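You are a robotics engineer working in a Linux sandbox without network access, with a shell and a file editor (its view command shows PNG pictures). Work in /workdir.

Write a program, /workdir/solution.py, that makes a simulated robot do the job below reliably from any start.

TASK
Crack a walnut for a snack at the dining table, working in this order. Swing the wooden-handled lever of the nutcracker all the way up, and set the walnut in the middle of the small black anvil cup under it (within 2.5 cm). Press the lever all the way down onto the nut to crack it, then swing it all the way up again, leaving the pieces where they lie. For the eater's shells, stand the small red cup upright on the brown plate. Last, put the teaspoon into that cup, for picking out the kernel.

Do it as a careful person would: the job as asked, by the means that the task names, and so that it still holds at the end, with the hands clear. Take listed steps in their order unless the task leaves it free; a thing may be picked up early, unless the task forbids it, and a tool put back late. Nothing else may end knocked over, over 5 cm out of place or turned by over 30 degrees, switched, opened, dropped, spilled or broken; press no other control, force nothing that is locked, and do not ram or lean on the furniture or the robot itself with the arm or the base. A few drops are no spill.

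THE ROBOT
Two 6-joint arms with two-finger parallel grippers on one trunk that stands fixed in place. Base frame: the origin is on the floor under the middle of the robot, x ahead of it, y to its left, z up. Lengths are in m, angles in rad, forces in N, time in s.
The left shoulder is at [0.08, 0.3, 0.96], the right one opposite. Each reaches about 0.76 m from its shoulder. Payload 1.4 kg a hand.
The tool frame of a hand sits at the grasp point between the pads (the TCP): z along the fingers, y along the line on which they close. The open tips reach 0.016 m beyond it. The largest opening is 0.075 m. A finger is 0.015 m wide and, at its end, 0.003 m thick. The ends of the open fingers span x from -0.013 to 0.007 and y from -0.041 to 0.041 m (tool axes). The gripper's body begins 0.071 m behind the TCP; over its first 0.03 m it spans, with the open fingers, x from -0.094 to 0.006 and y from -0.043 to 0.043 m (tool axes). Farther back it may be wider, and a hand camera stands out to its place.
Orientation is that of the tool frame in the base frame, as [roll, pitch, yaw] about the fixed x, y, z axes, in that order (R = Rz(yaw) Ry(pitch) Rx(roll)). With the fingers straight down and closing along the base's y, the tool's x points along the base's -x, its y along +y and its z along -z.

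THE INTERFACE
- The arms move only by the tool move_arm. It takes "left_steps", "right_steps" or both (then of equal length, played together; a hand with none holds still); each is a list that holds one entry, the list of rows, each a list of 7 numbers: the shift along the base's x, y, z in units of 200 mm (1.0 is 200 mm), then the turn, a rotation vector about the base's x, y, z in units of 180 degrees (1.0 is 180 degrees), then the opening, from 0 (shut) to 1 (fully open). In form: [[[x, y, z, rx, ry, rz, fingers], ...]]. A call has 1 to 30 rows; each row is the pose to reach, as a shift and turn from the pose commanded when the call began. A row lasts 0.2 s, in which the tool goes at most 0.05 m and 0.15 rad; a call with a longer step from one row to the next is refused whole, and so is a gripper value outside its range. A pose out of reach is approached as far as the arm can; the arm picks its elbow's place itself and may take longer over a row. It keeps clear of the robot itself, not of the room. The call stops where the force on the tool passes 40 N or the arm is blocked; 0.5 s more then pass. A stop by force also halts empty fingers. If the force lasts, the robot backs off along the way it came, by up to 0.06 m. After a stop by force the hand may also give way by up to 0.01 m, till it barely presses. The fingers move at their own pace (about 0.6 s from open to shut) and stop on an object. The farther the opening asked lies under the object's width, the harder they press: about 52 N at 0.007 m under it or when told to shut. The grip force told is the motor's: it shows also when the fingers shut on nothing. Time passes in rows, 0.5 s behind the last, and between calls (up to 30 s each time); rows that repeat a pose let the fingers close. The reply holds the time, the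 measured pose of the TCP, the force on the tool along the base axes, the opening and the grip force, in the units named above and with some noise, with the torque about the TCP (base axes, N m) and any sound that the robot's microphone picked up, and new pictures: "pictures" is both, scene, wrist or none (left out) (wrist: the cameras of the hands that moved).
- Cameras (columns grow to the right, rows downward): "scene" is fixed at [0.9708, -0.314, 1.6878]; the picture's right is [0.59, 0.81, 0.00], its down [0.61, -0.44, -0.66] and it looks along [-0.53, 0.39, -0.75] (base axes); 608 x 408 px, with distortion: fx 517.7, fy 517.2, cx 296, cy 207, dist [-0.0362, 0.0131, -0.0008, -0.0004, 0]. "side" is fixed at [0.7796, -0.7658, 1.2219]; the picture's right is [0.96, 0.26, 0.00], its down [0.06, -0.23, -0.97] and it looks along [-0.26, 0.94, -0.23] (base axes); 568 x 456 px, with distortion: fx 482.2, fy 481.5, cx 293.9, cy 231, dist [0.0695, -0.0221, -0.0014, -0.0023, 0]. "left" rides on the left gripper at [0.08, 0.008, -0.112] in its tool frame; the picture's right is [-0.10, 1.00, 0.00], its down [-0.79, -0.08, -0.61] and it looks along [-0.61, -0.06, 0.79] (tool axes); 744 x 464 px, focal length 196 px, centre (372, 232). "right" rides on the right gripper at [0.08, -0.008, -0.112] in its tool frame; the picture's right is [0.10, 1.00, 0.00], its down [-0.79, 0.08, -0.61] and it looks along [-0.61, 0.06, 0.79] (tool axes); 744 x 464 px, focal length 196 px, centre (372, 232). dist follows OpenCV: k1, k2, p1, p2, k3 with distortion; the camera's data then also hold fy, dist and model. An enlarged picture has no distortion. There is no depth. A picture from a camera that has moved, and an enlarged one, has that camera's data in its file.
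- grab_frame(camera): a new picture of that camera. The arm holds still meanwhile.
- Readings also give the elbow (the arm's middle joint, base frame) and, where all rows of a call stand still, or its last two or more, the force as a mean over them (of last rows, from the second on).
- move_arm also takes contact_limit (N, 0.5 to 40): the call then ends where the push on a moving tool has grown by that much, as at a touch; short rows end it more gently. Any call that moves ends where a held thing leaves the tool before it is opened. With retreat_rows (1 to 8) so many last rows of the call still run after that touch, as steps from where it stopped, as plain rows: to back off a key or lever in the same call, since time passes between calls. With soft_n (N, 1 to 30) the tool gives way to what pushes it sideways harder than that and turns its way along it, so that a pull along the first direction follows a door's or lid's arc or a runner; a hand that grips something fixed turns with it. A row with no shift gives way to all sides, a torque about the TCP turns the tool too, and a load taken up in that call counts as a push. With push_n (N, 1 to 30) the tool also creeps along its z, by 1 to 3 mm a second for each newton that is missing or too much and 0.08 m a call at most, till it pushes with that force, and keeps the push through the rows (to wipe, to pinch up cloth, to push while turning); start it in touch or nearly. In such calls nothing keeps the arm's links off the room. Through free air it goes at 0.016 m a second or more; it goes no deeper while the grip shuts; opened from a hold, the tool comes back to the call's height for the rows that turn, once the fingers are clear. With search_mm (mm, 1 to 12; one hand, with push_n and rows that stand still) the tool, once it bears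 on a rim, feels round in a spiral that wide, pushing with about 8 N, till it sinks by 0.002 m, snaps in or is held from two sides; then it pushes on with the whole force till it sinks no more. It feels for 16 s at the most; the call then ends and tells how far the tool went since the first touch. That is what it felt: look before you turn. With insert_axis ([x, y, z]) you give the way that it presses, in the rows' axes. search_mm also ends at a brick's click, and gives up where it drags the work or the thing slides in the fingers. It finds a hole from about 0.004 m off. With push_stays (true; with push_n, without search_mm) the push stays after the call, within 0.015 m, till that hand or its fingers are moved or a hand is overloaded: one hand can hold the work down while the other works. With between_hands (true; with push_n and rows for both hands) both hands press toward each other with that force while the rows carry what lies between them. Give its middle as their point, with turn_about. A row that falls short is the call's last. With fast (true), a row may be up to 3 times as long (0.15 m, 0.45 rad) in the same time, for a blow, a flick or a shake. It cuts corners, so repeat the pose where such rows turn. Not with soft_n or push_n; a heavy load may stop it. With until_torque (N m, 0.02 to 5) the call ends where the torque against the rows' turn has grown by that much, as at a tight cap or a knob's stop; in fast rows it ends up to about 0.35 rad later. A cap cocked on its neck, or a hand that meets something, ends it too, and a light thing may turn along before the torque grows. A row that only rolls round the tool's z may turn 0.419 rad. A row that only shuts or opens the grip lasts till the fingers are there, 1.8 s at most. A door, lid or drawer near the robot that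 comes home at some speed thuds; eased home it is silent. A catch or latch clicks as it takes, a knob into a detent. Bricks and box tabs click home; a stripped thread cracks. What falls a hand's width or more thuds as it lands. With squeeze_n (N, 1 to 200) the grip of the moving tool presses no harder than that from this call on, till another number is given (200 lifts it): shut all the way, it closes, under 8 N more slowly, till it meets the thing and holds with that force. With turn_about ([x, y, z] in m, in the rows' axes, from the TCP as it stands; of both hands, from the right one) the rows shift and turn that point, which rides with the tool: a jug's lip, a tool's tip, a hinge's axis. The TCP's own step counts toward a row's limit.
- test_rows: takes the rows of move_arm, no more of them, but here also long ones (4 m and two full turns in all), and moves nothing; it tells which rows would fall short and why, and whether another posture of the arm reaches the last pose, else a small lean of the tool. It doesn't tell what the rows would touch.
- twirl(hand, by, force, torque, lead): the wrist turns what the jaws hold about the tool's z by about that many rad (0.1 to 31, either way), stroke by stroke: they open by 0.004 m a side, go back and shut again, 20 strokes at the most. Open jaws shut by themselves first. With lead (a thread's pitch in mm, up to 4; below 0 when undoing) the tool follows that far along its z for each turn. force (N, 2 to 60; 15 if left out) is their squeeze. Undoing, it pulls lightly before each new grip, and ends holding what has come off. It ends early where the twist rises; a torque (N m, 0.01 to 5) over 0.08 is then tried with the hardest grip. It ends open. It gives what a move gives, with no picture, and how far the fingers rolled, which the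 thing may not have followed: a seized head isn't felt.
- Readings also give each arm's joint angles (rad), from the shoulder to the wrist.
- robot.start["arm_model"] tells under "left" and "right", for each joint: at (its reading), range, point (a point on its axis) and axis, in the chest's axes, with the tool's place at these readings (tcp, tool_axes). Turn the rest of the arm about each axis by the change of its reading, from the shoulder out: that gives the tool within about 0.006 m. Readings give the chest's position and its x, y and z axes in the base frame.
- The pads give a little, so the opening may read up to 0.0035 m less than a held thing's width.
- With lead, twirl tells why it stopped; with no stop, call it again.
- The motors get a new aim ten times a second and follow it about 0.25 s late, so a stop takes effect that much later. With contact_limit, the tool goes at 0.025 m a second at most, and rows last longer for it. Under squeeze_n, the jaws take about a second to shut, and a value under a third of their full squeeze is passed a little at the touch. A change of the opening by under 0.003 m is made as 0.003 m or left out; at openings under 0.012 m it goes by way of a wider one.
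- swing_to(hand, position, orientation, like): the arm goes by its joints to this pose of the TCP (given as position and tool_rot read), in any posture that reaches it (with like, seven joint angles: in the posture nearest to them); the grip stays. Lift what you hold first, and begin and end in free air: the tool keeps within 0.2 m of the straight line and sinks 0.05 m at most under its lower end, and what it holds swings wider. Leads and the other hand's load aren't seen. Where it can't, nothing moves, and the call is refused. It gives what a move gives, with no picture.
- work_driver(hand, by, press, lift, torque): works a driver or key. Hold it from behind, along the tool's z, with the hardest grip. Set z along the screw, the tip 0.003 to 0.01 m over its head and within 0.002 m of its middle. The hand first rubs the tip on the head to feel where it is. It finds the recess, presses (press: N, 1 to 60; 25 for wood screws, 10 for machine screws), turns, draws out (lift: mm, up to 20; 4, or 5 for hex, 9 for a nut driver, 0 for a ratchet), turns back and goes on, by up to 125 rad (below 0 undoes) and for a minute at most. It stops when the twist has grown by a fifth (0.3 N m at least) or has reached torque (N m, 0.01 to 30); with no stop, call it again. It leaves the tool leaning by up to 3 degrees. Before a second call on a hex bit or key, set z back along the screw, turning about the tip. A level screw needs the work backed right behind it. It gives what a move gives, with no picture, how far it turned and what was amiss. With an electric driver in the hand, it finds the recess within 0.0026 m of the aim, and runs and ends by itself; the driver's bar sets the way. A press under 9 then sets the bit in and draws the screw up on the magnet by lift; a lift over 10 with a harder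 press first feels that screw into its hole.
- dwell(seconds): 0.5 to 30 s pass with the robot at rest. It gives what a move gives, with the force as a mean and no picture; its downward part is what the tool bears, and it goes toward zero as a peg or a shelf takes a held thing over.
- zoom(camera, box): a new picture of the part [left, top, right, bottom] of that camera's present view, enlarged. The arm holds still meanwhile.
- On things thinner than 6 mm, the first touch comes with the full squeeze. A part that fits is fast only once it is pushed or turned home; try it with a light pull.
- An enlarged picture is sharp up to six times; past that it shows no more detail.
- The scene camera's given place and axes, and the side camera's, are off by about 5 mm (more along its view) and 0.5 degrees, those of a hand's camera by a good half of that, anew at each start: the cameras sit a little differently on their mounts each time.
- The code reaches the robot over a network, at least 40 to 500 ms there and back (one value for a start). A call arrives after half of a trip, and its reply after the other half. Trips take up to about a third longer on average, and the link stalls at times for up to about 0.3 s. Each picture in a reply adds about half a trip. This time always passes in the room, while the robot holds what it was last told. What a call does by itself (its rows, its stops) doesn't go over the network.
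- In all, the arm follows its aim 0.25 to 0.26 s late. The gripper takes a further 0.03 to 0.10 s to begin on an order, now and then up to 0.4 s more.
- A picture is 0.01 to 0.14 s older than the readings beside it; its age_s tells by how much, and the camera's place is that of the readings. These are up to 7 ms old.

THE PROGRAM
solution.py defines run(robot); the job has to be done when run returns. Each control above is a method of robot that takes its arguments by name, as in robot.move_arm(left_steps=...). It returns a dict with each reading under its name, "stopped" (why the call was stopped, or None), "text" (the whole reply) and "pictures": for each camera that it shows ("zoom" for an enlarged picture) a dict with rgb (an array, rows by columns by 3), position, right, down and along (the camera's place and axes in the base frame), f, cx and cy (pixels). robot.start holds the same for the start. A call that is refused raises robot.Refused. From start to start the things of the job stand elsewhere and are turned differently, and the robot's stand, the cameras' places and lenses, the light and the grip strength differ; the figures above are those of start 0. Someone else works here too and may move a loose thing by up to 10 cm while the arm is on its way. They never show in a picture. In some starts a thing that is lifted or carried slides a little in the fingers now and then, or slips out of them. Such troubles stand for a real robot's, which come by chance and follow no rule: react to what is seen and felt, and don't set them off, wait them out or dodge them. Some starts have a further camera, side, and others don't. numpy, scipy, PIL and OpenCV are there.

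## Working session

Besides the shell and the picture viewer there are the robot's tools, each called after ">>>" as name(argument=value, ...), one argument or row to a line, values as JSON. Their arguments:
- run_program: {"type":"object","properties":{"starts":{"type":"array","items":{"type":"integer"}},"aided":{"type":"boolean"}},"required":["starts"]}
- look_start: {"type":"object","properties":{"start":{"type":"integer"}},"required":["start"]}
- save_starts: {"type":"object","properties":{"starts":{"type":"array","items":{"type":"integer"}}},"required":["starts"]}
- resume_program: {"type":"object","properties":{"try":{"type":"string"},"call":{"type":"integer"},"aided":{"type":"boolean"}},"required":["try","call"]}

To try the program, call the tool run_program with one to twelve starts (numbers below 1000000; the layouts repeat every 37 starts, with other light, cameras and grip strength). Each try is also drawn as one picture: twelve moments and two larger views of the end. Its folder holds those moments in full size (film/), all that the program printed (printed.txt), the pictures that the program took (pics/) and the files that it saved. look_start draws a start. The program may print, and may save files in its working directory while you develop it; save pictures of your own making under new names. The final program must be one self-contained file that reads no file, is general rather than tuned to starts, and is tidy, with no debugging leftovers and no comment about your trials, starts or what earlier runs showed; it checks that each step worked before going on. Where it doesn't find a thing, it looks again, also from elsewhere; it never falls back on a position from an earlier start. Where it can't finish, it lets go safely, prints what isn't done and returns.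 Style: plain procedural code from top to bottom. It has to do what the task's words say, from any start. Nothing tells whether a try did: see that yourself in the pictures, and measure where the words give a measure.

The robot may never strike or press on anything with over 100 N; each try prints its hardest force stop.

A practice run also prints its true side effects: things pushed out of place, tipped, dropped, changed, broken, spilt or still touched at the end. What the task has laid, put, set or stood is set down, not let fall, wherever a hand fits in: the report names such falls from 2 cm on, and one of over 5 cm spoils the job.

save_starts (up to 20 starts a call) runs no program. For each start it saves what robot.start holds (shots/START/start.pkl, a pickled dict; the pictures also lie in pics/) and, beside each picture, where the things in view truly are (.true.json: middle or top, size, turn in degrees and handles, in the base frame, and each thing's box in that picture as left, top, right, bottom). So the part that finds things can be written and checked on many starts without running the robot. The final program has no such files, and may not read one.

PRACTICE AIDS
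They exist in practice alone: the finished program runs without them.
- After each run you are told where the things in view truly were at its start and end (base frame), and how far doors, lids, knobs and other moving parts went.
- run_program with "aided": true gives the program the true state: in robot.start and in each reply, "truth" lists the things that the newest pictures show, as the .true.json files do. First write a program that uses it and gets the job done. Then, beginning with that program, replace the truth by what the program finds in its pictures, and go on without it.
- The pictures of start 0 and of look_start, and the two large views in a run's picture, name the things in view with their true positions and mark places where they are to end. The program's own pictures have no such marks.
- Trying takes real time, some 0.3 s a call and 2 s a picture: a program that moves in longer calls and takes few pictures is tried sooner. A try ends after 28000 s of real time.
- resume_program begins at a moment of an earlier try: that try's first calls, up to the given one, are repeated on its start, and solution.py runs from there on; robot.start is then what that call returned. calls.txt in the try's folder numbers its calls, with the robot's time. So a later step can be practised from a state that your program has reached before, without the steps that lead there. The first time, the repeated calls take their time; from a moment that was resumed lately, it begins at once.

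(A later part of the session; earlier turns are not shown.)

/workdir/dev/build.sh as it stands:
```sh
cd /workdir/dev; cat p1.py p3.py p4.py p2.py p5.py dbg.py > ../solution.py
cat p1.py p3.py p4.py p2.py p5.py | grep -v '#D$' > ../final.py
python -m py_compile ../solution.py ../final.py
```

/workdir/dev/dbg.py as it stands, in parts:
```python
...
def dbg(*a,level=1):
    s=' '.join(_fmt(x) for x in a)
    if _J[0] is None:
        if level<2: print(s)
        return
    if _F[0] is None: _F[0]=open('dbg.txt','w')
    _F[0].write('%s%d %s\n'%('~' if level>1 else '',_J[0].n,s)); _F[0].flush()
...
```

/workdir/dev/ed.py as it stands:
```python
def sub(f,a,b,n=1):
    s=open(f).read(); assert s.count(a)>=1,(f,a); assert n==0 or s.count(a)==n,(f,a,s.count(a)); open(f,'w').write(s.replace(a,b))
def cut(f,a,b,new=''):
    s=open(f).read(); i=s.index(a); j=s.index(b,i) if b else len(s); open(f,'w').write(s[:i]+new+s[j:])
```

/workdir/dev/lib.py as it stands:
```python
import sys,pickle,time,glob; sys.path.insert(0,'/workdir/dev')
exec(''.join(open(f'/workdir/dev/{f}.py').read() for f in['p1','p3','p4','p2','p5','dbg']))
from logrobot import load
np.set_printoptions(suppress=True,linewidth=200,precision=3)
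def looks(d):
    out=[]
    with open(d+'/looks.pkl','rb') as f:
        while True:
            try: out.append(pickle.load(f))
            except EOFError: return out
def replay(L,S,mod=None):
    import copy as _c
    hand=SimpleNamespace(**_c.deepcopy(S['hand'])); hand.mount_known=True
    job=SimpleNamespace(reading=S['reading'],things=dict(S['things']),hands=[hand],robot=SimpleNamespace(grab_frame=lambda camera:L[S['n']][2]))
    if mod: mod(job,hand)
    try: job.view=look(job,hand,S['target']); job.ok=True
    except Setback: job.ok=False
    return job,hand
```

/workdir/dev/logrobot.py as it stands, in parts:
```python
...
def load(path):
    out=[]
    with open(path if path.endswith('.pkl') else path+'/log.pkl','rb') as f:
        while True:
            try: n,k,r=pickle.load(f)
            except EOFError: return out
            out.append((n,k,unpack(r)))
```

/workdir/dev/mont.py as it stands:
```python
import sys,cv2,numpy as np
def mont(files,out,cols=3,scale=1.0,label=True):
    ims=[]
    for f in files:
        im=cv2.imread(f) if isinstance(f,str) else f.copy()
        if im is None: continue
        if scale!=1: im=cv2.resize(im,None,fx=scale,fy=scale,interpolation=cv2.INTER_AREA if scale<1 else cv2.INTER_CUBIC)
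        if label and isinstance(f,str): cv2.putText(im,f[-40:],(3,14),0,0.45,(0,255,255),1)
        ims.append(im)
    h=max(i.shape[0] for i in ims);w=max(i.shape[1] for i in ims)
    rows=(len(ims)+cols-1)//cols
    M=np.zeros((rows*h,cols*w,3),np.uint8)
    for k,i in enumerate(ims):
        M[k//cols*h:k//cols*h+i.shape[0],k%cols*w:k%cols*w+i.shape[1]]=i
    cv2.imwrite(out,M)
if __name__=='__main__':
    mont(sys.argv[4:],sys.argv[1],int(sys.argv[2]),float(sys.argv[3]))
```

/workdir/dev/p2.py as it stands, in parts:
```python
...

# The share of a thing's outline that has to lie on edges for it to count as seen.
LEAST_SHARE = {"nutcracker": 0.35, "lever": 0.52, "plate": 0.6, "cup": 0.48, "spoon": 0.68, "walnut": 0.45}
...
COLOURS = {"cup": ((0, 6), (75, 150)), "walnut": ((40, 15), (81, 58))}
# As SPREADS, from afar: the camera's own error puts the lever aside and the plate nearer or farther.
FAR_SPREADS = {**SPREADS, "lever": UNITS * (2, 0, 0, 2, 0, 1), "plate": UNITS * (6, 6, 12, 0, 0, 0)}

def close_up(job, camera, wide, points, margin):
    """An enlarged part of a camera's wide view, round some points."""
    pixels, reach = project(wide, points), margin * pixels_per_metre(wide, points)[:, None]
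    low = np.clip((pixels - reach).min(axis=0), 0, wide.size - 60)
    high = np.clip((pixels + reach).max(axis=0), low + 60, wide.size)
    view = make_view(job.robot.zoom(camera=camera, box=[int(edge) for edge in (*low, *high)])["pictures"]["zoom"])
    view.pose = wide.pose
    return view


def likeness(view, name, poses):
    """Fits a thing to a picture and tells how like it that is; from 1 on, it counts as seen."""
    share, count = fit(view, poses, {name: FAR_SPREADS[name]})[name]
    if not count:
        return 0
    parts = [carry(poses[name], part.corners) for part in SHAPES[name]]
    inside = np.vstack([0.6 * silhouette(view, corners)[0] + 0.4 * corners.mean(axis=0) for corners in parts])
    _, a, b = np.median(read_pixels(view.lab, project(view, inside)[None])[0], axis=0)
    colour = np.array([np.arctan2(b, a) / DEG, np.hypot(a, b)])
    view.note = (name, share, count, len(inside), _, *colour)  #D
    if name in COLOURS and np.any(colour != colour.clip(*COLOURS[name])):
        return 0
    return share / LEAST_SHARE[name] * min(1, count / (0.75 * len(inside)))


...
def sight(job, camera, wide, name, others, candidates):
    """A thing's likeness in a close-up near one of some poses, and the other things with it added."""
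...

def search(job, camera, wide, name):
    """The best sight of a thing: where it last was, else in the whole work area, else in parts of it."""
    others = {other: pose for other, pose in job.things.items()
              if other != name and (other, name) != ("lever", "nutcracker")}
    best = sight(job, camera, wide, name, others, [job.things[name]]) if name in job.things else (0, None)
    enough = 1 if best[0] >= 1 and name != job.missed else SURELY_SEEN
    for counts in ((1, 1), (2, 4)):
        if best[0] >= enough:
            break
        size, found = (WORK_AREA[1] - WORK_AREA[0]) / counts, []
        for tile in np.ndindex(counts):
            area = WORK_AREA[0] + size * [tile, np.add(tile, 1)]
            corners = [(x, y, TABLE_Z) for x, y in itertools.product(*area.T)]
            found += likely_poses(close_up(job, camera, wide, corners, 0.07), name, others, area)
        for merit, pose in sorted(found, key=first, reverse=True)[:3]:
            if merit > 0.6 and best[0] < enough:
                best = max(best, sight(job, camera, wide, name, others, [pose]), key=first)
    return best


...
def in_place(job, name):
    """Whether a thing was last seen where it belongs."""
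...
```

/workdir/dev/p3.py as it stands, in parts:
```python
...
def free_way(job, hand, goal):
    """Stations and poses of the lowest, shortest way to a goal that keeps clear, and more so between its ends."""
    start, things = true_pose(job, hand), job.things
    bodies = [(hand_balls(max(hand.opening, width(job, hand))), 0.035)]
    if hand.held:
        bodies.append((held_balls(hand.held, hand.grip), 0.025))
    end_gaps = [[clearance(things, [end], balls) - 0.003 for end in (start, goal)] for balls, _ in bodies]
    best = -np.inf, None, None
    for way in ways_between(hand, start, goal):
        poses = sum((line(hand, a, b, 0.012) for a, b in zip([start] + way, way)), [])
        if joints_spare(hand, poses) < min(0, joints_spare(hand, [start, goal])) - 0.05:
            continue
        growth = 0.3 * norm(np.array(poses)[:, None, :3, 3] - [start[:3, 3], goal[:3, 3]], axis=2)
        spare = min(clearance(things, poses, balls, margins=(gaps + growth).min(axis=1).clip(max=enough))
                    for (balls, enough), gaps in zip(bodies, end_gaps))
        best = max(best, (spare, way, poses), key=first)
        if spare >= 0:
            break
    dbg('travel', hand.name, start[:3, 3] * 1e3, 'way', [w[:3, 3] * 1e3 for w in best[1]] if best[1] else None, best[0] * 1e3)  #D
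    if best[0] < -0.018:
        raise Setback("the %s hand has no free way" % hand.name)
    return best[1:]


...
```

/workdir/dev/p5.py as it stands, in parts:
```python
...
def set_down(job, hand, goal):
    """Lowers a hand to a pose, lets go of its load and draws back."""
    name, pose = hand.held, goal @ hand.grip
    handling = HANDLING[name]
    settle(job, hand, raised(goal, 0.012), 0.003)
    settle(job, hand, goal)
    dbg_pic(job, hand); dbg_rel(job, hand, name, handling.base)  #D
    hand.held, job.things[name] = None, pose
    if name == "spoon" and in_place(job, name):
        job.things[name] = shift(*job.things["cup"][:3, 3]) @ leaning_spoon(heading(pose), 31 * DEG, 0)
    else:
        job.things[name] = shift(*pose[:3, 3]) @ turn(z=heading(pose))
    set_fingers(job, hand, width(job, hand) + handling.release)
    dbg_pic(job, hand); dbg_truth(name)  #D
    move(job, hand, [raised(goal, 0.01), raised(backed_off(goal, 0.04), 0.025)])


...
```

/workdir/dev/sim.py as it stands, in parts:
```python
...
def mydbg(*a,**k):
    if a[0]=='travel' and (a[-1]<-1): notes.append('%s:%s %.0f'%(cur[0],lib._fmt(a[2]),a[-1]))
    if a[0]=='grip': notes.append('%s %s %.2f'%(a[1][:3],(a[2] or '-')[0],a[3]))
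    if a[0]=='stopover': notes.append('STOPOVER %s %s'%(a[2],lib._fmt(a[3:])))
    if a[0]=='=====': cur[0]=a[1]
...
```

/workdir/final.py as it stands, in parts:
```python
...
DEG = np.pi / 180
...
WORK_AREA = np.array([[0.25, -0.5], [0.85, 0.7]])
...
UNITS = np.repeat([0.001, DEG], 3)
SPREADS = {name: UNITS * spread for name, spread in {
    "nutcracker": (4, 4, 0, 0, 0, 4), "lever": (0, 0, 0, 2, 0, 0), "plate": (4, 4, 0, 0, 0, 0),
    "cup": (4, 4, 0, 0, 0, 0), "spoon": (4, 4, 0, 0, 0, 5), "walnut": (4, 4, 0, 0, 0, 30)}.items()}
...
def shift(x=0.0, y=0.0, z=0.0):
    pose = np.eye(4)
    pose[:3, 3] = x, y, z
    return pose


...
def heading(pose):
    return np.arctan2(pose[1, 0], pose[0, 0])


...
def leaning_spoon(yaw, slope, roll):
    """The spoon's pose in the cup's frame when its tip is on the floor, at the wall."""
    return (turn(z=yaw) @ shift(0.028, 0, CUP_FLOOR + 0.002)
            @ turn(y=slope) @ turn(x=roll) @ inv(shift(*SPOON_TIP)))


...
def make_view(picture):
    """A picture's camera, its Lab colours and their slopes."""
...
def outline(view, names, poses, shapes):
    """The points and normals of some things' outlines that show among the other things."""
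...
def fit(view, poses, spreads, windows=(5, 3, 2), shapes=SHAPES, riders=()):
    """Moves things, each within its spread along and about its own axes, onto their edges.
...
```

```bash
cd /workdir/dev; python - <<'EOF'
from ed import *
sub('p3.py','''        best = max(best, (spare, way, poses), key=first)
        if spare >= 0:
            break
''','''        if spare > best[0] + 0.002:
            best = spare, way, poses
        if best[0] > -0.003:
            break
''')
sub('p3.py','balls) - 0.003 for end','balls) for end')
sub('p3.py','growth = 0.3 *','growth = 0.2 *')
sub('p3.py','hand.grip), 0.025))','hand.grip), 0.027))')
sub('p3.py','if best[0] < -0.018:','if best[0] < -0.02:')
EOF
sed -i 's/a\[-1\]<-1)/a[-1]<-3)/; s/^    pass$/    if not notes: continue/' sim.py; export OMP_NUM_THREADS=1 OPENBLAS_NUM_THREADS=1; (timeout 550 python sim.py 0 2 1 > o1.txt 2>&1 & timeout 550 python sim.py 1 2 1 > o2.txt 2>&1; wait); sort -n o1.txt o2.txt | cut -c1-260
```

```text
1 22s [69, 55, 92] place the walnut:[498.3 -73.8 807.7] -5|place the walnut:[509.6 -64.4 820.6] -5
5 24s [69, 55, 84] place the walnut:[452.4 -24.9 807.7] -5|place the walnut:[532.4 -45.5 846.3] -5
6 29s [69, 55, 85] place the walnut:[366.7 205.9 807.7] -5|place the walnut:[432.8 147.9 829.8] -5|place the walnut:[502.4 104.5 846.3] -5
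13 22s [69, 55, 85] place the walnut:[439.4 -102.9 807.7] -4|place the walnut:[509.8 -67.0 836.6] -3
15 28s [69, 55, 77] place the walnut:[485.3 -27.2 807.7] -5|place the walnut:[508.8 -36.4 827.0] -5|place the walnut:[532.4 -45.5 846.3] -5
```

```bash
cd /workdir/dev; python - <<'EOF'
from ed import *
cut('p2.py','# As SPREADS, from afar','def close_up','''

def far_spread(name, pose):
    """A thing's spread from afar, where the camera's error puts the lever aside and the plate nearer."""
    if name == "spoon" and pose[2, 2] < 0.99:  # leaning, it can settle any way
        return UNITS * (4, 4, 4, 10, 4, 4)
    return {"lever": UNITS * (2, 0, 0, 2, 0, 1), "plate": UNITS * (6, 6, 12, 0, 0, 0)}.get(name, SPREADS[name])


''')
sub('p2.py','FAR_SPREADS[name]','far_spread(name, poses[name])',2)
sub('p2.py','''def search(job, camera, wide, name):
    """The best sight of a thing: where it last was, else in the whole work area, else in parts of it."""
''','''def expected_poses(job, name):
    """Where a thing last was; a spoon in the cup may have rolled over."""
    pose = job.things[name]
    if name != "spoon" or not in_place(job, name):
        return [pose]
    return [shift(*job.things["cup"][:3, 3]) @ leaning_spoon(heading(pose) + yaw * DEG, 30 * DEG, roll * DEG)
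            for yaw in (-24, -12, 0, 12, 24) for roll in (0, -50, 50, -90, 90, 180)]


def search_area(job, name):
    """The whole work area or, for a thing seen before, the part round where things first lay."""
    spots = np.array(list(job.first_seen.values()))
    return np.array([spots.min(axis=0) - 0.13, spots.max(axis=0) + 0.13]) if name in job.first_seen else WORK_AREA


def search(job, camera, wide, name):
    """The best sight of a thing: where it last was, else in the search area as a whole, else in parts of it."""
''')
sub('p2.py','others, [job.things[name]]) if','others, expected_poses(job, name)) if')
sub('p2.py','''    for counts in ((1, 1), (2, 4)):
''','''    low, high = search_area(job, name)
    for counts in ((1, 1), (2, 4)):
''')
sub('p2.py','(WORK_AREA[1] - WORK_AREA[0]) / counts','(high - low) / counts')
sub('p2.py','area = WORK_AREA[0] + size','area = low + size')
sub('p5.py','''    if name == "spoon" and in_place(job, name):
        job.things[name] = shift(*job.things["cup"][:3, 3]) @ leaning_spoon(heading(pose), 31 * DEG, 0)
    else:
''','''    if name != "spoon" or not in_place(job, name):
''')
EOF
sh build.sh
cat > sc.py <<'EOF'
exec(open('/workdir/dev/lib.py').read())
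import re
for d in sorted(sum([glob.glob('/workdir/runs/'+a) for a in sys.argv[1:]],[])):
    L=load(d); T=[l for l in open(d+'/dbg.txt') if l[0]!='~']
    job=SimpleNamespace(scene=make_view(L[0][2]['pictures']['scene']),things={}); dbg=lambda *a,**k:notes.append(a[2]); out=[]; hd=None; neg=None
    for l in T:
        m=re.match(r'(\d+) gauge (\S+)',l)
        if m: job.scene.pose=shift(*job.scene.pose[:3,2]/job.scene.pose[2,2]*float(m[2])/1e3)@job.scene.pose
        m=re.match(r'(\d+) sight scene \((plate|cup),([\d.]+).*\[(.*)\] (\S+)',l)
        if m and 'NO' not in l:
            job.things[m[2]]=shift(*np.array(m[4].split(),float)/1e3)
            if m[2]=='cup' and hd is None and in_place(job,'cup'): neg=int(m[1]),dict(job.things)
        m=re.match(r'(\d+) +REL spoon est \[.*?\] (\S+) (\S+)',l)
        if m and float(m[2])>20: hd=float(m[3])*DEG
        m=re.match(r'(\d+) sight scene \(spoon,([\d.]+)',l)
        if m and hd is not None:
            for n,th in [(int(m[1]),dict(job.things))]+([neg] if neg else []):
                job.things={**th,'spoon':th['cup']@leaning_spoon(hd,33*DEG,0)}; notes=[]; job.robot=SimpleNamespace(zoom=lambda **k:L[n][2])
                merit,job.things=sight(job,'scene',job.scene,'spoon',th,expected_poses(job,'spoon'))
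                out.append('%.2f %s'%(merit*LEAST_SHARE['spoon'],in_place(job,'spoon')))
            print(d[-11:],m[2],*out,flush=True); break
EOF
export OMP_NUM_THREADS=1 OPENBLAS_NUM_THREADS=1
(python sc.py '030_*' '027_start4*' > o1.txt &  python sc.py '029_*' '028_*' > o2.txt; wait); cat o1.txt o2.txt
```

```text
027_start40 0.679 0.62 True 0.30 False
027_start41 0.877 0.89 True 0.18 True
027_start43 0.932 0.97 True 0.23 True
027_start45 0.948 0.93 True 0.30 True
027_start46 0.933 0.92 True 0.23 False
027_start47 0.878 0.89 True 0.30 True
027_start48 0.907 0.94 True 0.19 False
027_start49 0.932 0.93 True 0.10 False
030_start72 0.895 0.90 True 0.20 True
030_start74 0.945 0.96 True 0.20 False
030_start75 0.821 0.84 True 0.19 False
030_start76 0.897 0.89 True 0.07 True
030_start77 0.841 0.89 True 0.23 True
030_start78 0.664 0.91 True 0.23 False
030_start80 0.931 0.95 True 0.17 False
030_start81 0.854 0.67 True 0.13 True
030_start82 0.368 0.81 True 0.27 True
030_start83 0.669 0.83 True 0.81 True
028_start42 0.843 0.95 True 0.55 False
028_start44 0.928 0.95 True 0.19 False
028_start52 0.827 0.87 True 0.23 TrueTraceback (most recent call last):
  File "/workdir/dev/sc.py", line 18, in <module>
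    job.things={**th,'spoon':th['cup']@leaning_spoon(hd,33*DEG,0)}; notes=[]; job.robot=SimpleNamespace(zoom=lambda **k:L[n][2])
                             ~~^^^^^^^
KeyError: 'cup'
```

```bash
cd /workdir/dev; python - <<'EOF'
from ed import *
cut('p2.py',"# The share of a thing's outline",'def close_up','''# The share of a thing's outline that has to lie on edges for it to count as seen from afar, and its
# spread there: the camera's own error puts the lever aside and the plate nearer or farther.
SIGHTS = {
    "nutcracker": (0.35, SPREADS["nutcracker"]), "lever": (0.52, UNITS * (2, 0, 0, 2, 0, 1)),
    "plate": (0.6, UNITS * (6, 6, 12, 0, 0, 0)), "cup": (0.48, SPREADS["cup"]), "walnut": (0.45, SPREADS["walnut"]),
    "spoon": (0.68, SPREADS["spoon"]), "leaning spoon": (0.5, UNITS * (4, 4, 4, 10, 4, 4))}
SURELY_SEEN = 1.25  # times that share
# The least and the most hue (degrees) and chroma, in Lab, of things with a plain round outline.
COLOURS = {"cup": ((0, 6), (75, 150)), "walnut": ((40, 15), (81, 58))}


def sight_terms(name, pose):
    return SIGHTS["leaning spoon" if name == "spoon" and pose[2, 2] < 0.99 else name]


''')
sub('p2.py','''    share, count = fit(view, poses, {name: far_spread(name, poses[name])})[name]
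''','''    least, spread = sight_terms(name, poses[name])
    share, count = fit(view, poses, {name: spread})[name]
''')
sub('p2.py','share / LEAST_SHARE[name]','share / least')
sub('p2.py','2 * far_spread(name, poses[name])','2 * sight_terms(name, poses[name])[1]')
EOF
sh build.sh; cd ..; grep -n "sight scene (\(cup\|spoon\)" runs/030_start83/dbg.txt | tail -12 | cut -c1-120;  python dev/mont.py dev/m.jpg 3 1 $(for r in 030_start83 030_start81 027_start40; do n=$(awk '/REL spoon/{f=1} f&&/sight scene .spoon/{print $1; exit}' runs/$r/dbg.txt); echo runs/$r/fit/$n.jpg; done)
```

```text
171:124 sight scene (spoon,0.974,161,167,47.3,95.6,9.66) [444.6 41.4 760.0] 77.4 
205:145 sight scene (cup,0.831,178,178,30.8,40.5,50.7) [448.8 331.3 760.0] -2.07e-11 
206:146 sight scene (spoon,0.963,143,167,42.5,92.7,9.38) [444.5 41.4 760.0] 77.5 
261:176 sight scene (cup,0.847,179,179,26.2,38.4,45.2) [651.1 229.6 766.0] -3.18e-11 
262:177 sight scene (spoon,0.96,143,167,43.4,93.1,9.53) [444.4 41.4 760.0] 77.4 
315:206 sight scene (cup,0.85,176,179,27.2,36.5,33.3) [651.0 229.8 766.0] -2.97e-11 
316:207 sight scene (spoon,0.669,155,163,32,38.4,34.4) [674.8 233.2 801.6] -179 NO
317:209 sight scene (spoon,0.309,160,165,38.7,75.5,13.1) [405.3 464.3 760.0] -86 NO
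318:210 sight scene (spoon,0.214,162,166,35.2,75.2,12.7) [404.8 468.5 760.0] 98.2 NO
319:219 sight scene (spoon,0.552,136,162,65.6,75.2,48.1) [680.1 -28.6 760.0] -82.8 NO
320:220 sight scene (spoon,0.55,154,162,37.3,79.4,19.4) [345.9 155.0 760.0] -4.7 NO
321:221 sight scene (spoon,0.552,155,162,50.6,81.4,21.7) [321.4 156.8 760.0] -6.34 NO
```

View /workdir/dev/m.jpg

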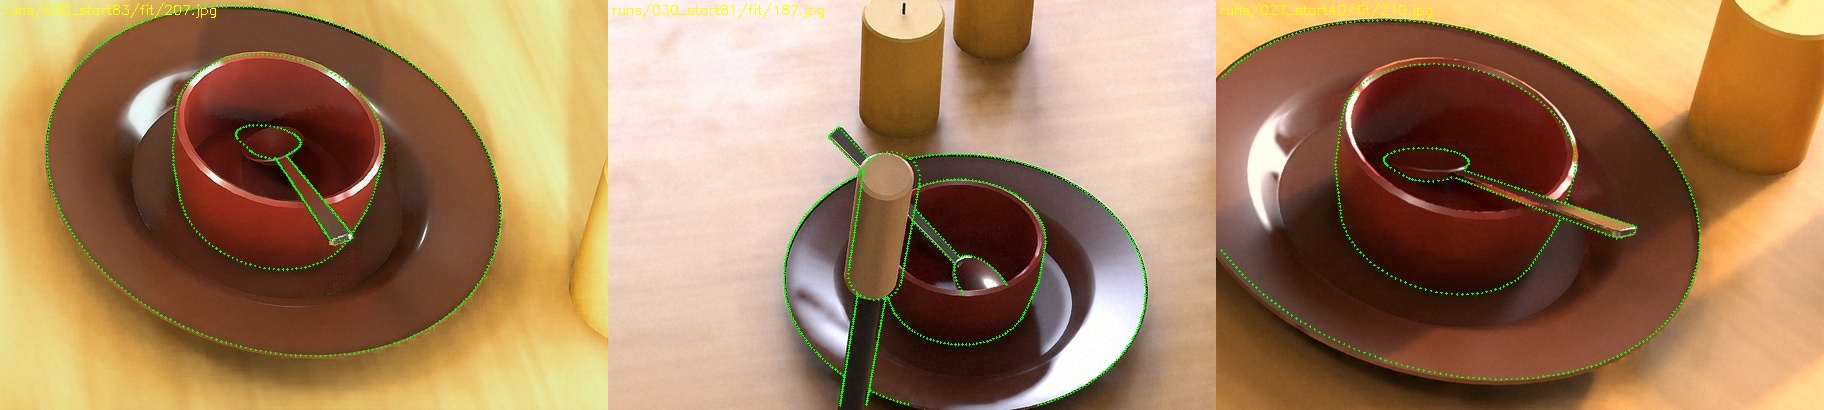

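```bash
cd /workdir/dev; sed -i "s/merit\*LEAST_SHARE\['spoon'\]/merit*.5/; s/                out.append('%.2f %s'/                v=make_view(L[n][2]['pictures']['zoom']); v.pose=job.scene.pose; cv2.imwrite('\/tmp\/s%d.jpg'%len(out),draw(v,job.things)); out.append('%.2f %s'/" sc.py; OMP_NUM_THREADS=1 python sc.py 030_start83; python mont.py m.jpg 2 1 /tmp/s0.jpg /tmp/s1.jpg
```

```text
030_start83 0.669 0.83 True 0.81 True
```

View /workdir/dev/m.jpg

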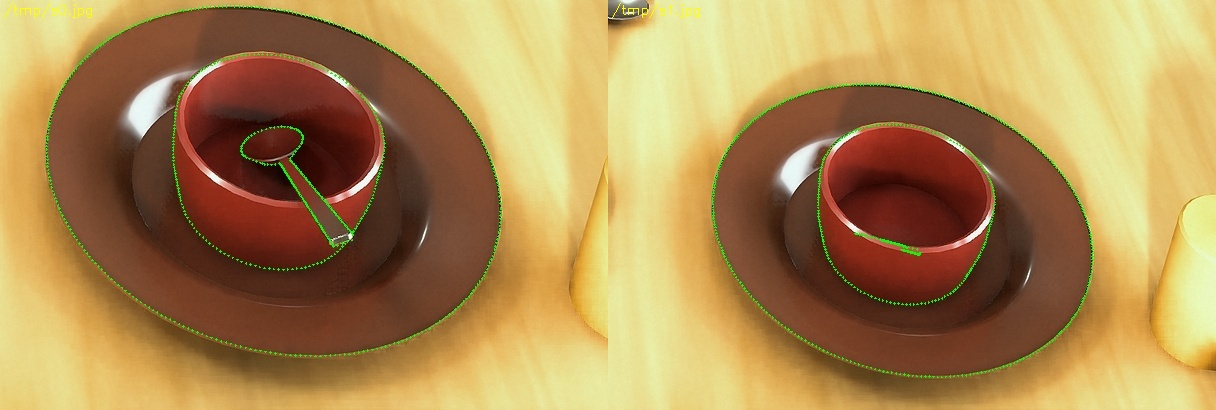

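>>> run_program(
  starts=[53,79,82,84,85,86,87,88,89,90,91,92],
  aided=true,
)

```text
start 53: the program ran to its end; ended at 476 s after 259 calls; force stops 1, the hardest at 43 N; side effects: none; picture: runs/031_start53/film.png
truly, at the start (base frame, m): nutcracker lever middle [0.6, -0.14, 0.803], turned to 10.0 degrees (shut -75.0, open 10.0); walnut middle [0.446, -0.093, 0.775], turned -92.0 degrees; nutcracker anvil top [0.6, -0.018, 0.79], turned 90.0 degrees; custard cup middle [0.478, 0.297, 0.783], turned -178.0 degrees; nut dish middle [0.679, 0.208, 0.772], turned -102.0 degrees; teaspoon middle [0.443, 0.029, 0.762], turned 57.0 degrees; beeswax candle middle [0.7, 0.37, 0.797], turned 90.0 degrees; lever nutcracker middle [0.6, -0.065, 0.799], turned 0.0 degrees; beeswax candle middle [0.77, 0.43, 0.797], turned 90.0 degrees
truly, at the end (base frame, m): nutcracker lever middle [0.605, -0.017, 1.001], turned to -75.0 degrees (shut -75.0, open 10.0); walnut middle [-20.251, 42.145, -99.985], turned -80.0 degrees; nutcracker anvil top [0.605, -0.02, 0.79], turned 94.0 degrees; custard cup middle [0.68, 0.208, 0.788], turned 169.0 degrees; nut dish middle [0.679, 0.208, 0.772], turned -102.0 degrees; teaspoon middle [0.707, 0.212, 0.804], turned 180.0 degrees
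truly, parts that move: nutcracker lever turns from -75 (shut) to 10 (open) degrees: 10 at the start, -75 to 10 on the way, -75 at the end
Setback: the spoon is not where it was seen before
Setback: the spoon cannot be brought to its place in this grip
The job is done.

start 79: the program ran to its end; ended at 464 s after 241 calls; force stops 1, the hardest at 42 N; side effects: none; picture: runs/031_start79/film.png
truly, at the start (base frame, m): nutcracker lever middle [0.6, -0.14, 0.803], turned to 10.0 degrees (shut -75.0, open 10.0); walnut middle [0.454, -0.019, 0.775], turned -105.0 degrees; nutcracker anvil top [0.6, -0.018, 0.79], turned 90.0 degrees; custard cup middle [0.46, 0.334, 0.783], turned 131.0 degrees; nut dish middle [0.676, 0.211, 0.772], turned -105.0 degrees; teaspoon middle [0.509, -0.041, 0.762], turned 91.0 degrees; beeswax candle middle [0.7, 0.37, 0.797], turned 90.0 degrees; lever nutcracker middle [0.6, -0.065, 0.799], turned 0.0 degrees; beeswax candle middle [0.77, 0.43, 0.797], turned 90.0 degrees
truly, at the end (base frame, m): nutcracker lever middle [0.602, -0.016, 1.001], turned to -75.0 degrees (shut -75.0, open 10.0); walnut middle [-20.254, 42.147, -99.985], turned -120.0 degrees; nutcracker anvil top [0.602, -0.019, 0.79], turned 91.0 degrees; custard cup middle [0.678, 0.211, 0.788], turned 136.0 degrees; nut dish middle [0.676, 0.211, 0.772], turned -105.0 degrees; teaspoon middle [0.706, 0.207, 0.804], turned 166.0 degrees; wooden spoon middle [-0.135, 0.7, 0.918], turned 90.0 degrees
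truly, parts that move: nutcracker lever turns from -75 (shut) to 10 (open) degrees: 10 at the start, -75 to 10 on the way, -75 at the end
Setback: the spoon cannot be brought to its place in this grip
The job is done.

start 82: the program ran to its end; ended at 464 s after 201 calls; force stops 1, the hardest at 42 N; side effects: none; picture: runs/031_start82/film.png
truly, at the start (base frame, m): nutcracker lever middle [0.6, -0.09, 0.803], turned to 10.0 degrees (shut -75.0, open 10.0); walnut middle [0.497, -0.076, 0.775], turned 169.0 degrees; nutcracker anvil top [0.6, 0.032, 0.79], turned 90.0 degrees; custard cup middle [0.486, 0.221, 0.783], turned -7.0 degrees; nut dish middle [0.664, 0.256, 0.772], turned 4.0 degrees; teaspoon middle [0.49, 0.057, 0.762], turned 81.0 degrees; beeswax candle middle [0.7, 0.42, 0.797], turned 90.0 degrees; lever nutcracker middle [0.6, -0.015, 0.799], turned 0.0 degrees; beeswax candle middle [0.77, 0.48, 0.797], turned 90.0 degrees
truly, at the end (base frame, m): nutcracker lever middle [0.603, 0.033, 1.001], turned to -75.0 degrees (shut -75.0, open 10.0); walnut middle [-20.254, 42.199, -99.985], turned -145.0 degrees; nutcracker anvil top [0.603, 0.03, 0.79], turned 92.0 degrees; custard cup middle [0.663, 0.257, 0.788], turned -3.0 degrees; nut dish middle [0.664, 0.256, 0.772], turned 4.0 degrees; teaspoon middle [0.691, 0.257, 0.803], turned 179.0 degrees
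truly, parts that move: nutcracker lever turns from -75 (shut) to 10 (open) degrees: 10 at the start, -75 to 10 on the way, -75 at the end
The job is done.

start 84: the program ran to its end; ended at 387 s after 197 calls; force stops 1, the hardest at 41 N; side effects: none; picture: runs/031_start84/film.png
truly, at the start (base frame, m): nutcracker lever middle [0.6, -0.14, 0.803], turned to 10.0 degrees (shut -75.0, open 10.0); walnut middle [0.467, -0.126, 0.775], turned -44.0 degrees; nutcracker anvil top [0.6, -0.018, 0.79], turned 90.0 degrees; custard cup middle [0.446, 0.26, 0.783], turned 96.0 degrees; nut dish middle [0.632, 0.214, 0.772], turned -78.0 degrees; teaspoon middle [0.435, 0.12, 0.762], turned 110.0 degrees; beeswax candle middle [0.7, 0.37, 0.797], turned 90.0 degrees; lever nutcracker middle [0.6, -0.065, 0.799], turned 0.0 degrees; beeswax candle middle [0.77, 0.43, 0.797], turned 90.0 degrees
truly, at the end (base frame, m): nutcracker lever middle [0.602, -0.016, 1.001], turned to -75.0 degrees (shut -75.0, open 10.0); walnut middle [-20.251, 42.146, -99.985], turned 50.0 degrees; nutcracker anvil top [0.602, -0.019, 0.79], turned 91.0 degrees; custard cup middle [0.634, 0.214, 0.788], turned 126.0 degrees; nut dish middle [0.632, 0.214, 0.772], turned -78.0 degrees; teaspoon middle [0.662, 0.215, 0.804], turned 179.0 degrees
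truly, parts that move: nutcracker lever turns from -75 (shut) to 10 (open) degrees: 10 at the start, -75 to 10 on the way, -75 at the end
The job is done.

start 85: the program ran to its end; ended at 385 s after 196 calls; force stops 1, the hardest at 46 N; side effects: none; picture: runs/031_start85/film.png
truly, at the start (base frame, m): nutcracker lever middle [0.6, -0.14, 0.803], turned to 10.0 degrees (shut -75.0, open 10.0); walnut middle [0.461, -0.028, 0.775], turned 8.0 degrees; nutcracker anvil top [0.6, -0.018, 0.79], turned 90.0 degrees; custard cup middle [0.462, 0.303, 0.783], turned -149.0 degrees; nut dish middle [0.659, 0.222, 0.772], turned -89.0 degrees; teaspoon middle [0.463, 0.162, 0.762], turned -54.0 degrees; beeswax candle middle [0.7, 0.37, 0.797], turned 90.0 degrees; lever nutcracker middle [0.6, -0.065, 0.799], turned 0.0 degrees; beeswax candle middle [0.77, 0.43, 0.797], turned 90.0 degrees
truly, at the end (base frame, m): nutcracker lever middle [0.603, -0.016, 1.001], turned to -75.0 degrees (shut -75.0, open 10.0); walnut middle [-20.251, 42.146, -99.985], turned 53.0 degrees; nutcracker anvil top [0.603, -0.019, 0.79], turned 92.0 degrees; custard cup middle [0.659, 0.216, 0.788], turned -156.0 degrees; nut dish middle [0.659, 0.222, 0.772], turned -89.0 degrees; teaspoon middle [0.652, 0.188, 0.804], turned 74.0 degrees
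truly, parts that move: nutcracker lever turns from -75 (shut) to 10 (open) degrees: 10 at the start, -75 to 10 on the way, -75 at the end
The job is done.

start 86: the program ran to its end; ended at 397 s after 246 calls; force stops 1, the hardest at 43 N; side effects: none; picture: runs/031_start86/film.png
truly, at the start (base frame, m): nutcracker lever middle [0.6, -0.14, 0.803], turned to 10.0 degrees (shut -75.0, open 10.0); walnut middle [0.488, -0.112, 0.775], turned 39.0 degrees; nutcracker anvil top [0.6, -0.018, 0.79], turned 90.0 degrees; custard cup middle [0.473, 0.238, 0.783], turned -167.0 degrees; nut dish middle [0.681, 0.202, 0.772], turned 13.0 degrees; teaspoon middle [0.466, 0.052, 0.762], turned 136.0 degrees; beeswax candle middle [0.7, 0.37, 0.797], turned 90.0 degrees; lever nutcracker middle [0.6, -0.065, 0.799], turned 0.0 degrees; beeswax candle middle [0.77, 0.43, 0.797], turned 90.0 degrees
truly, at the end (base frame, m): nutcracker lever middle [0.608, -0.019, 1.001], turned to -75.0 degrees (shut -75.0, open 10.0); walnut middle [-20.248, 42.146, -99.985], turned 85.0 degrees; nutcracker anvil top [0.609, -0.022, 0.79], turned 96.0 degrees; custard cup middle [0.682, 0.201, 0.788], turned -148.0 degrees; nut dish middle [0.681, 0.202, 0.772], turned 13.0 degrees; teaspoon middle [0.71, 0.197, 0.803], turned 163.0 degrees
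truly, parts that move: nutcracker lever turns from -75 (shut) to 10 (open) degrees: 10 at the start, -75 to 10 on the way, -75 at the end
Setback: stopped in row 11 (right hand): the held thing left the tool; the commanded pose is now the measured one
The job is done.

start 87: the program ran to its end; ended at 426 s after 194 calls; force stops 1, the hardest at 43 N; side effects: none; picture: runs/031_start87/film.png
truly, at the start (base frame, m): nutcracker lever middle [0.55, -0.14, 0.803], turned to 10.0 degrees (shut -75.0, open 10.0); walnut middle [0.441, -0.097, 0.775], turned -90.0 degrees; nutcracker anvil top [0.55, -0.018, 0.79], turned 90.0 degrees; custard cup middle [0.412, 0.327, 0.783], turned 103.0 degrees; nut dish middle [0.653, 0.192, 0.772], turned -80.0 degrees; teaspoon middle [0.419, 0.106, 0.762], turned 68.0 degrees; beeswax candle middle [0.65, 0.37, 0.797], turned 90.0 degrees; lever nutcracker middle [0.55, -0.065, 0.799], turned 0.0 degrees; beeswax candle middle [0.72, 0.43, 0.797], turned 90.0 degrees
truly, at the end (base frame, m): nutcracker lever middle [0.554, -0.017, 1.001], turned to -75.0 degrees (shut -75.0, open 10.0); walnut middle [-20.301, 42.145, -99.985], turned -84.0 degrees; nutcracker anvil top [0.554, -0.02, 0.79], turned 93.0 degrees; custard cup middle [0.646, 0.191, 0.788], turned 55.0 degrees; nut dish middle [0.653, 0.192, 0.772], turned -80.0 degrees; teaspoon middle [0.675, 0.184, 0.805], turned 164.0 degrees
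truly, parts that move: nutcracker lever turns from -75 (shut) to 10 (open) degrees: 10 at the start, -75 to 10 on the way, -75 at the end
The job is done.

start 88: the program ran to its end; ended at 371 s after 197 calls; force stops 1, the hardest at 42 N; side effects: none; picture: runs/031_start88/film.png
truly, at the start (base frame, m): nutcracker lever middle [0.55, -0.09, 0.803], turned to 10.0 degrees (shut -75.0, open 10.0); walnut middle [0.391, -0.131, 0.775], turned 85.0 degrees; nutcracker anvil top [0.55, 0.032, 0.79], turned 90.0 degrees; custard cup middle [0.402, 0.237, 0.783], turned -170.0 degrees; nut dish middle [0.649, 0.276, 0.772], turned -91.0 degrees; teaspoon middle [0.406, 0.038, 0.762], turned 82.0 degrees; beeswax candle middle [0.65, 0.42, 0.797], turned 90.0 degrees; lever nutcracker middle [0.55, -0.015, 0.799], turned 0.0 degrees; beeswax candle middle [0.72, 0.48, 0.797], turned 90.0 degrees
truly, at the end (base frame, m): nutcracker lever middle [0.553, 0.034, 1.001], turned to -75.0 degrees (shut -75.0, open 10.0); walnut middle [-20.298, 42.197, -99.985], turned 96.0 degrees; nutcracker anvil top [0.554, 0.031, 0.79], turned 93.0 degrees; custard cup middle [0.652, 0.275, 0.788], turned 166.0 degrees; nut dish middle [0.649, 0.276, 0.772], turned -91.0 degrees; teaspoon middle [0.684, 0.273, 0.805], turned 177.0 degrees
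truly, parts that move: nutcracker lever turns from -75 (shut) to 10 (open) degrees: 10 at the start, -75 to 10 on the way, -75 at the end
The job is done.

start 89: the program ran to its end; ended at 364 s after 200 calls; force stops 1, the hardest at 46 N; side effects: none; picture: runs/031_start89/film.png
truly, at the start (base frame, m): nutcracker lever middle [0.6, -0.14, 0.803], turned to 10.0 degrees (shut -75.0, open 10.0); walnut middle [0.491, -0.025, 0.775], turned -159.0 degrees; nutcracker anvil top [0.6, -0.018, 0.79], turned 90.0 degrees; custard cup middle [0.474, 0.223, 0.783], turned -18.0 degrees; nut dish middle [0.694, 0.21, 0.772], turned 177.0 degrees; teaspoon middle [0.45, 0.124, 0.762], turned 9.0 degrees; beeswax candle middle [0.7, 0.37, 0.797], turned 90.0 degrees; lever nutcracker middle [0.6, -0.065, 0.799], turned 0.0 degrees; beeswax candle middle [0.77, 0.43, 0.797], turned 90.0 degrees
truly, at the end (base frame, m): nutcracker lever middle [0.602, -0.016, 1.001], turned to -74.9 degrees (shut -75.0, open 10.0); walnut middle [-20.254, 42.148, -99.985], turned -139.0 degrees; nutcracker anvil top [0.602, -0.019, 0.79], turned 91.0 degrees; custard cup middle [0.694, 0.209, 0.788], turned -18.0 degrees; nut dish middle [0.694, 0.21, 0.772], turned 177.0 degrees; teaspoon middle [0.677, 0.188, 0.804], turned 47.0 degrees
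truly, parts that move: nutcracker lever turns from -75 (shut) to 10 (open) degrees: 10 at the start, -75 to 10 on the way, -74.9 at the end
The job is done.

start 90: the program ran to its end; ended at 451 s after 203 calls; force stops 1, the hardest at 40 N; side effects: none; picture: runs/031_start90/film.png
truly, at the start (base frame, m): nutcracker lever middle [0.6, -0.14, 0.803], turned to 10.0 degrees (shut -75.0, open 10.0); walnut middle [0.446, -0.093, 0.775], turned -92.0 degrees; nutcracker anvil top [0.6, -0.018, 0.79], turned 90.0 degrees; custard cup middle [0.478, 0.297, 0.783], turned -178.0 degrees; nut dish middle [0.679, 0.208, 0.772], turned -102.0 degrees; teaspoon middle [0.443, 0.029, 0.762], turned 57.0 degrees; beeswax candle middle [0.7, 0.37, 0.797], turned 90.0 degrees; lever nutcracker middle [0.6, -0.065, 0.799], turned 0.0 degrees; beeswax candle middle [0.77, 0.43, 0.797], turned 90.0 degrees
truly, at the end (base frame, m): nutcracker lever middle [0.608, -0.018, 1.001], turned to -75.0 degrees (shut -75.0, open 10.0); walnut middle [-20.254, 42.147, -99.985], turned -115.0 degrees; nutcracker anvil top [0.608, -0.021, 0.79], turned 96.0 degrees; custard cup middle [0.68, 0.208, 0.788], turned 144.0 degrees; nut dish middle [0.679, 0.208, 0.772], turned -102.0 degrees; teaspoon middle [0.707, 0.211, 0.803], turned -178.0 degrees; wooden spoon middle [-0.135, 0.7, 0.918], turned 90.0 degrees
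truly, parts that move: nutcracker lever turns from -75 (shut) to 10 (open) degrees: 10 at the start, -75 to 10 on the way, -75 at the end
The job is done.

start 91: the program ran to its end; ended at 422 s after 226 calls; force stops 1, the hardest at 42 N; side effects: none; picture: runs/031_start91/film.png
truly, at the start (base frame, m): nutcracker lever middle [0.6, -0.14, 0.803], turned to 10.0 degrees (shut -75.0, open 10.0); walnut middle [0.498, -0.127, 0.775], turned 46.0 degrees; nutcracker anvil top [0.6, -0.018, 0.79], turned 90.0 degrees; custard cup middle [0.468, 0.29, 0.783], turned -18.0 degrees; nut dish middle [0.7, 0.186, 0.772], turned -98.0 degrees; teaspoon middle [0.461, 0.035, 0.762], turned 66.0 degrees; beeswax candle middle [0.7, 0.37, 0.797], turned 90.0 degrees; lever nutcracker middle [0.6, -0.065, 0.799], turned 0.0 degrees; beeswax candle middle [0.77, 0.43, 0.797], turned 90.0 degrees
truly, at the end (base frame, m): nutcracker lever middle [0.608, -0.019, 1.001], turned to -75.0 degrees (shut -75.0, open 10.0); walnut middle [-20.25, 42.145, -99.985], turned 66.0 degrees; nutcracker anvil top [0.609, -0.021, 0.79], turned 96.0 degrees; custard cup middle [0.694, 0.183, 0.788], turned -43.0 degrees; nut dish middle [0.7, 0.186, 0.772], turned -98.0 degrees; teaspoon middle [0.722, 0.179, 0.804], turned 167.0 degrees; wooden spoon middle [-0.135, 0.7, 0.918], turned 90.0 degrees
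truly, parts that move: nutcracker lever turns from -75 (shut) to 10 (open) degrees: 10 at the start, -75 to 10 on the way, -75 at the end
Setback: the cup cannot be brought to its place in this grip
The job is done.

start 92: the program ran to its end; ended at 416 s after 209 calls; force stops 1, the hardest at 41 N; side effects: none; picture: runs/031_start92/film.png
truly, at the start (base frame, m): nutcracker lever middle [0.6, -0.04, 0.803], turned to 10.0 degrees (shut -75.0, open 10.0); walnut middle [0.496, 0.046, 0.775], turned -179.0 degrees; nutcracker anvil top [0.6, 0.082, 0.79], turned 90.0 degrees; custard cup middle [0.473, 0.296, 0.783], turned -174.0 degrees; nut dish middle [0.673, 0.32, 0.772], turned 2.0 degrees; teaspoon middle [0.431, 0.091, 0.762], turned 89.0 degrees; lever nutcracker middle [0.6, 0.035, 0.799], turned 0.0 degrees; beeswax candle middle [0.7, 0.47, 0.797], turned 90.0 degrees
truly, at the end (base frame, m): nutcracker lever middle [0.6, 0.084, 1.0], turned to -74.8 degrees (shut -75.0, open 10.0); walnut middle [-20.254, 42.248, -99.985], turned -129.0 degrees; nutcracker anvil top [0.6, 0.082, 0.79], turned 90.0 degrees; custard cup middle [0.662, 0.32, 0.788], turned 158.0 degrees; nut dish middle [0.673, 0.32, 0.772], turned 2.0 degrees; teaspoon middle [0.69, 0.32, 0.804], turned 178.0 degrees
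truly, parts that move: nutcracker lever turns from -75 (shut) to 10 (open) degrees: 10 at the start, -75 to 10 on the way, -74.8 at the end
The job is done.
```

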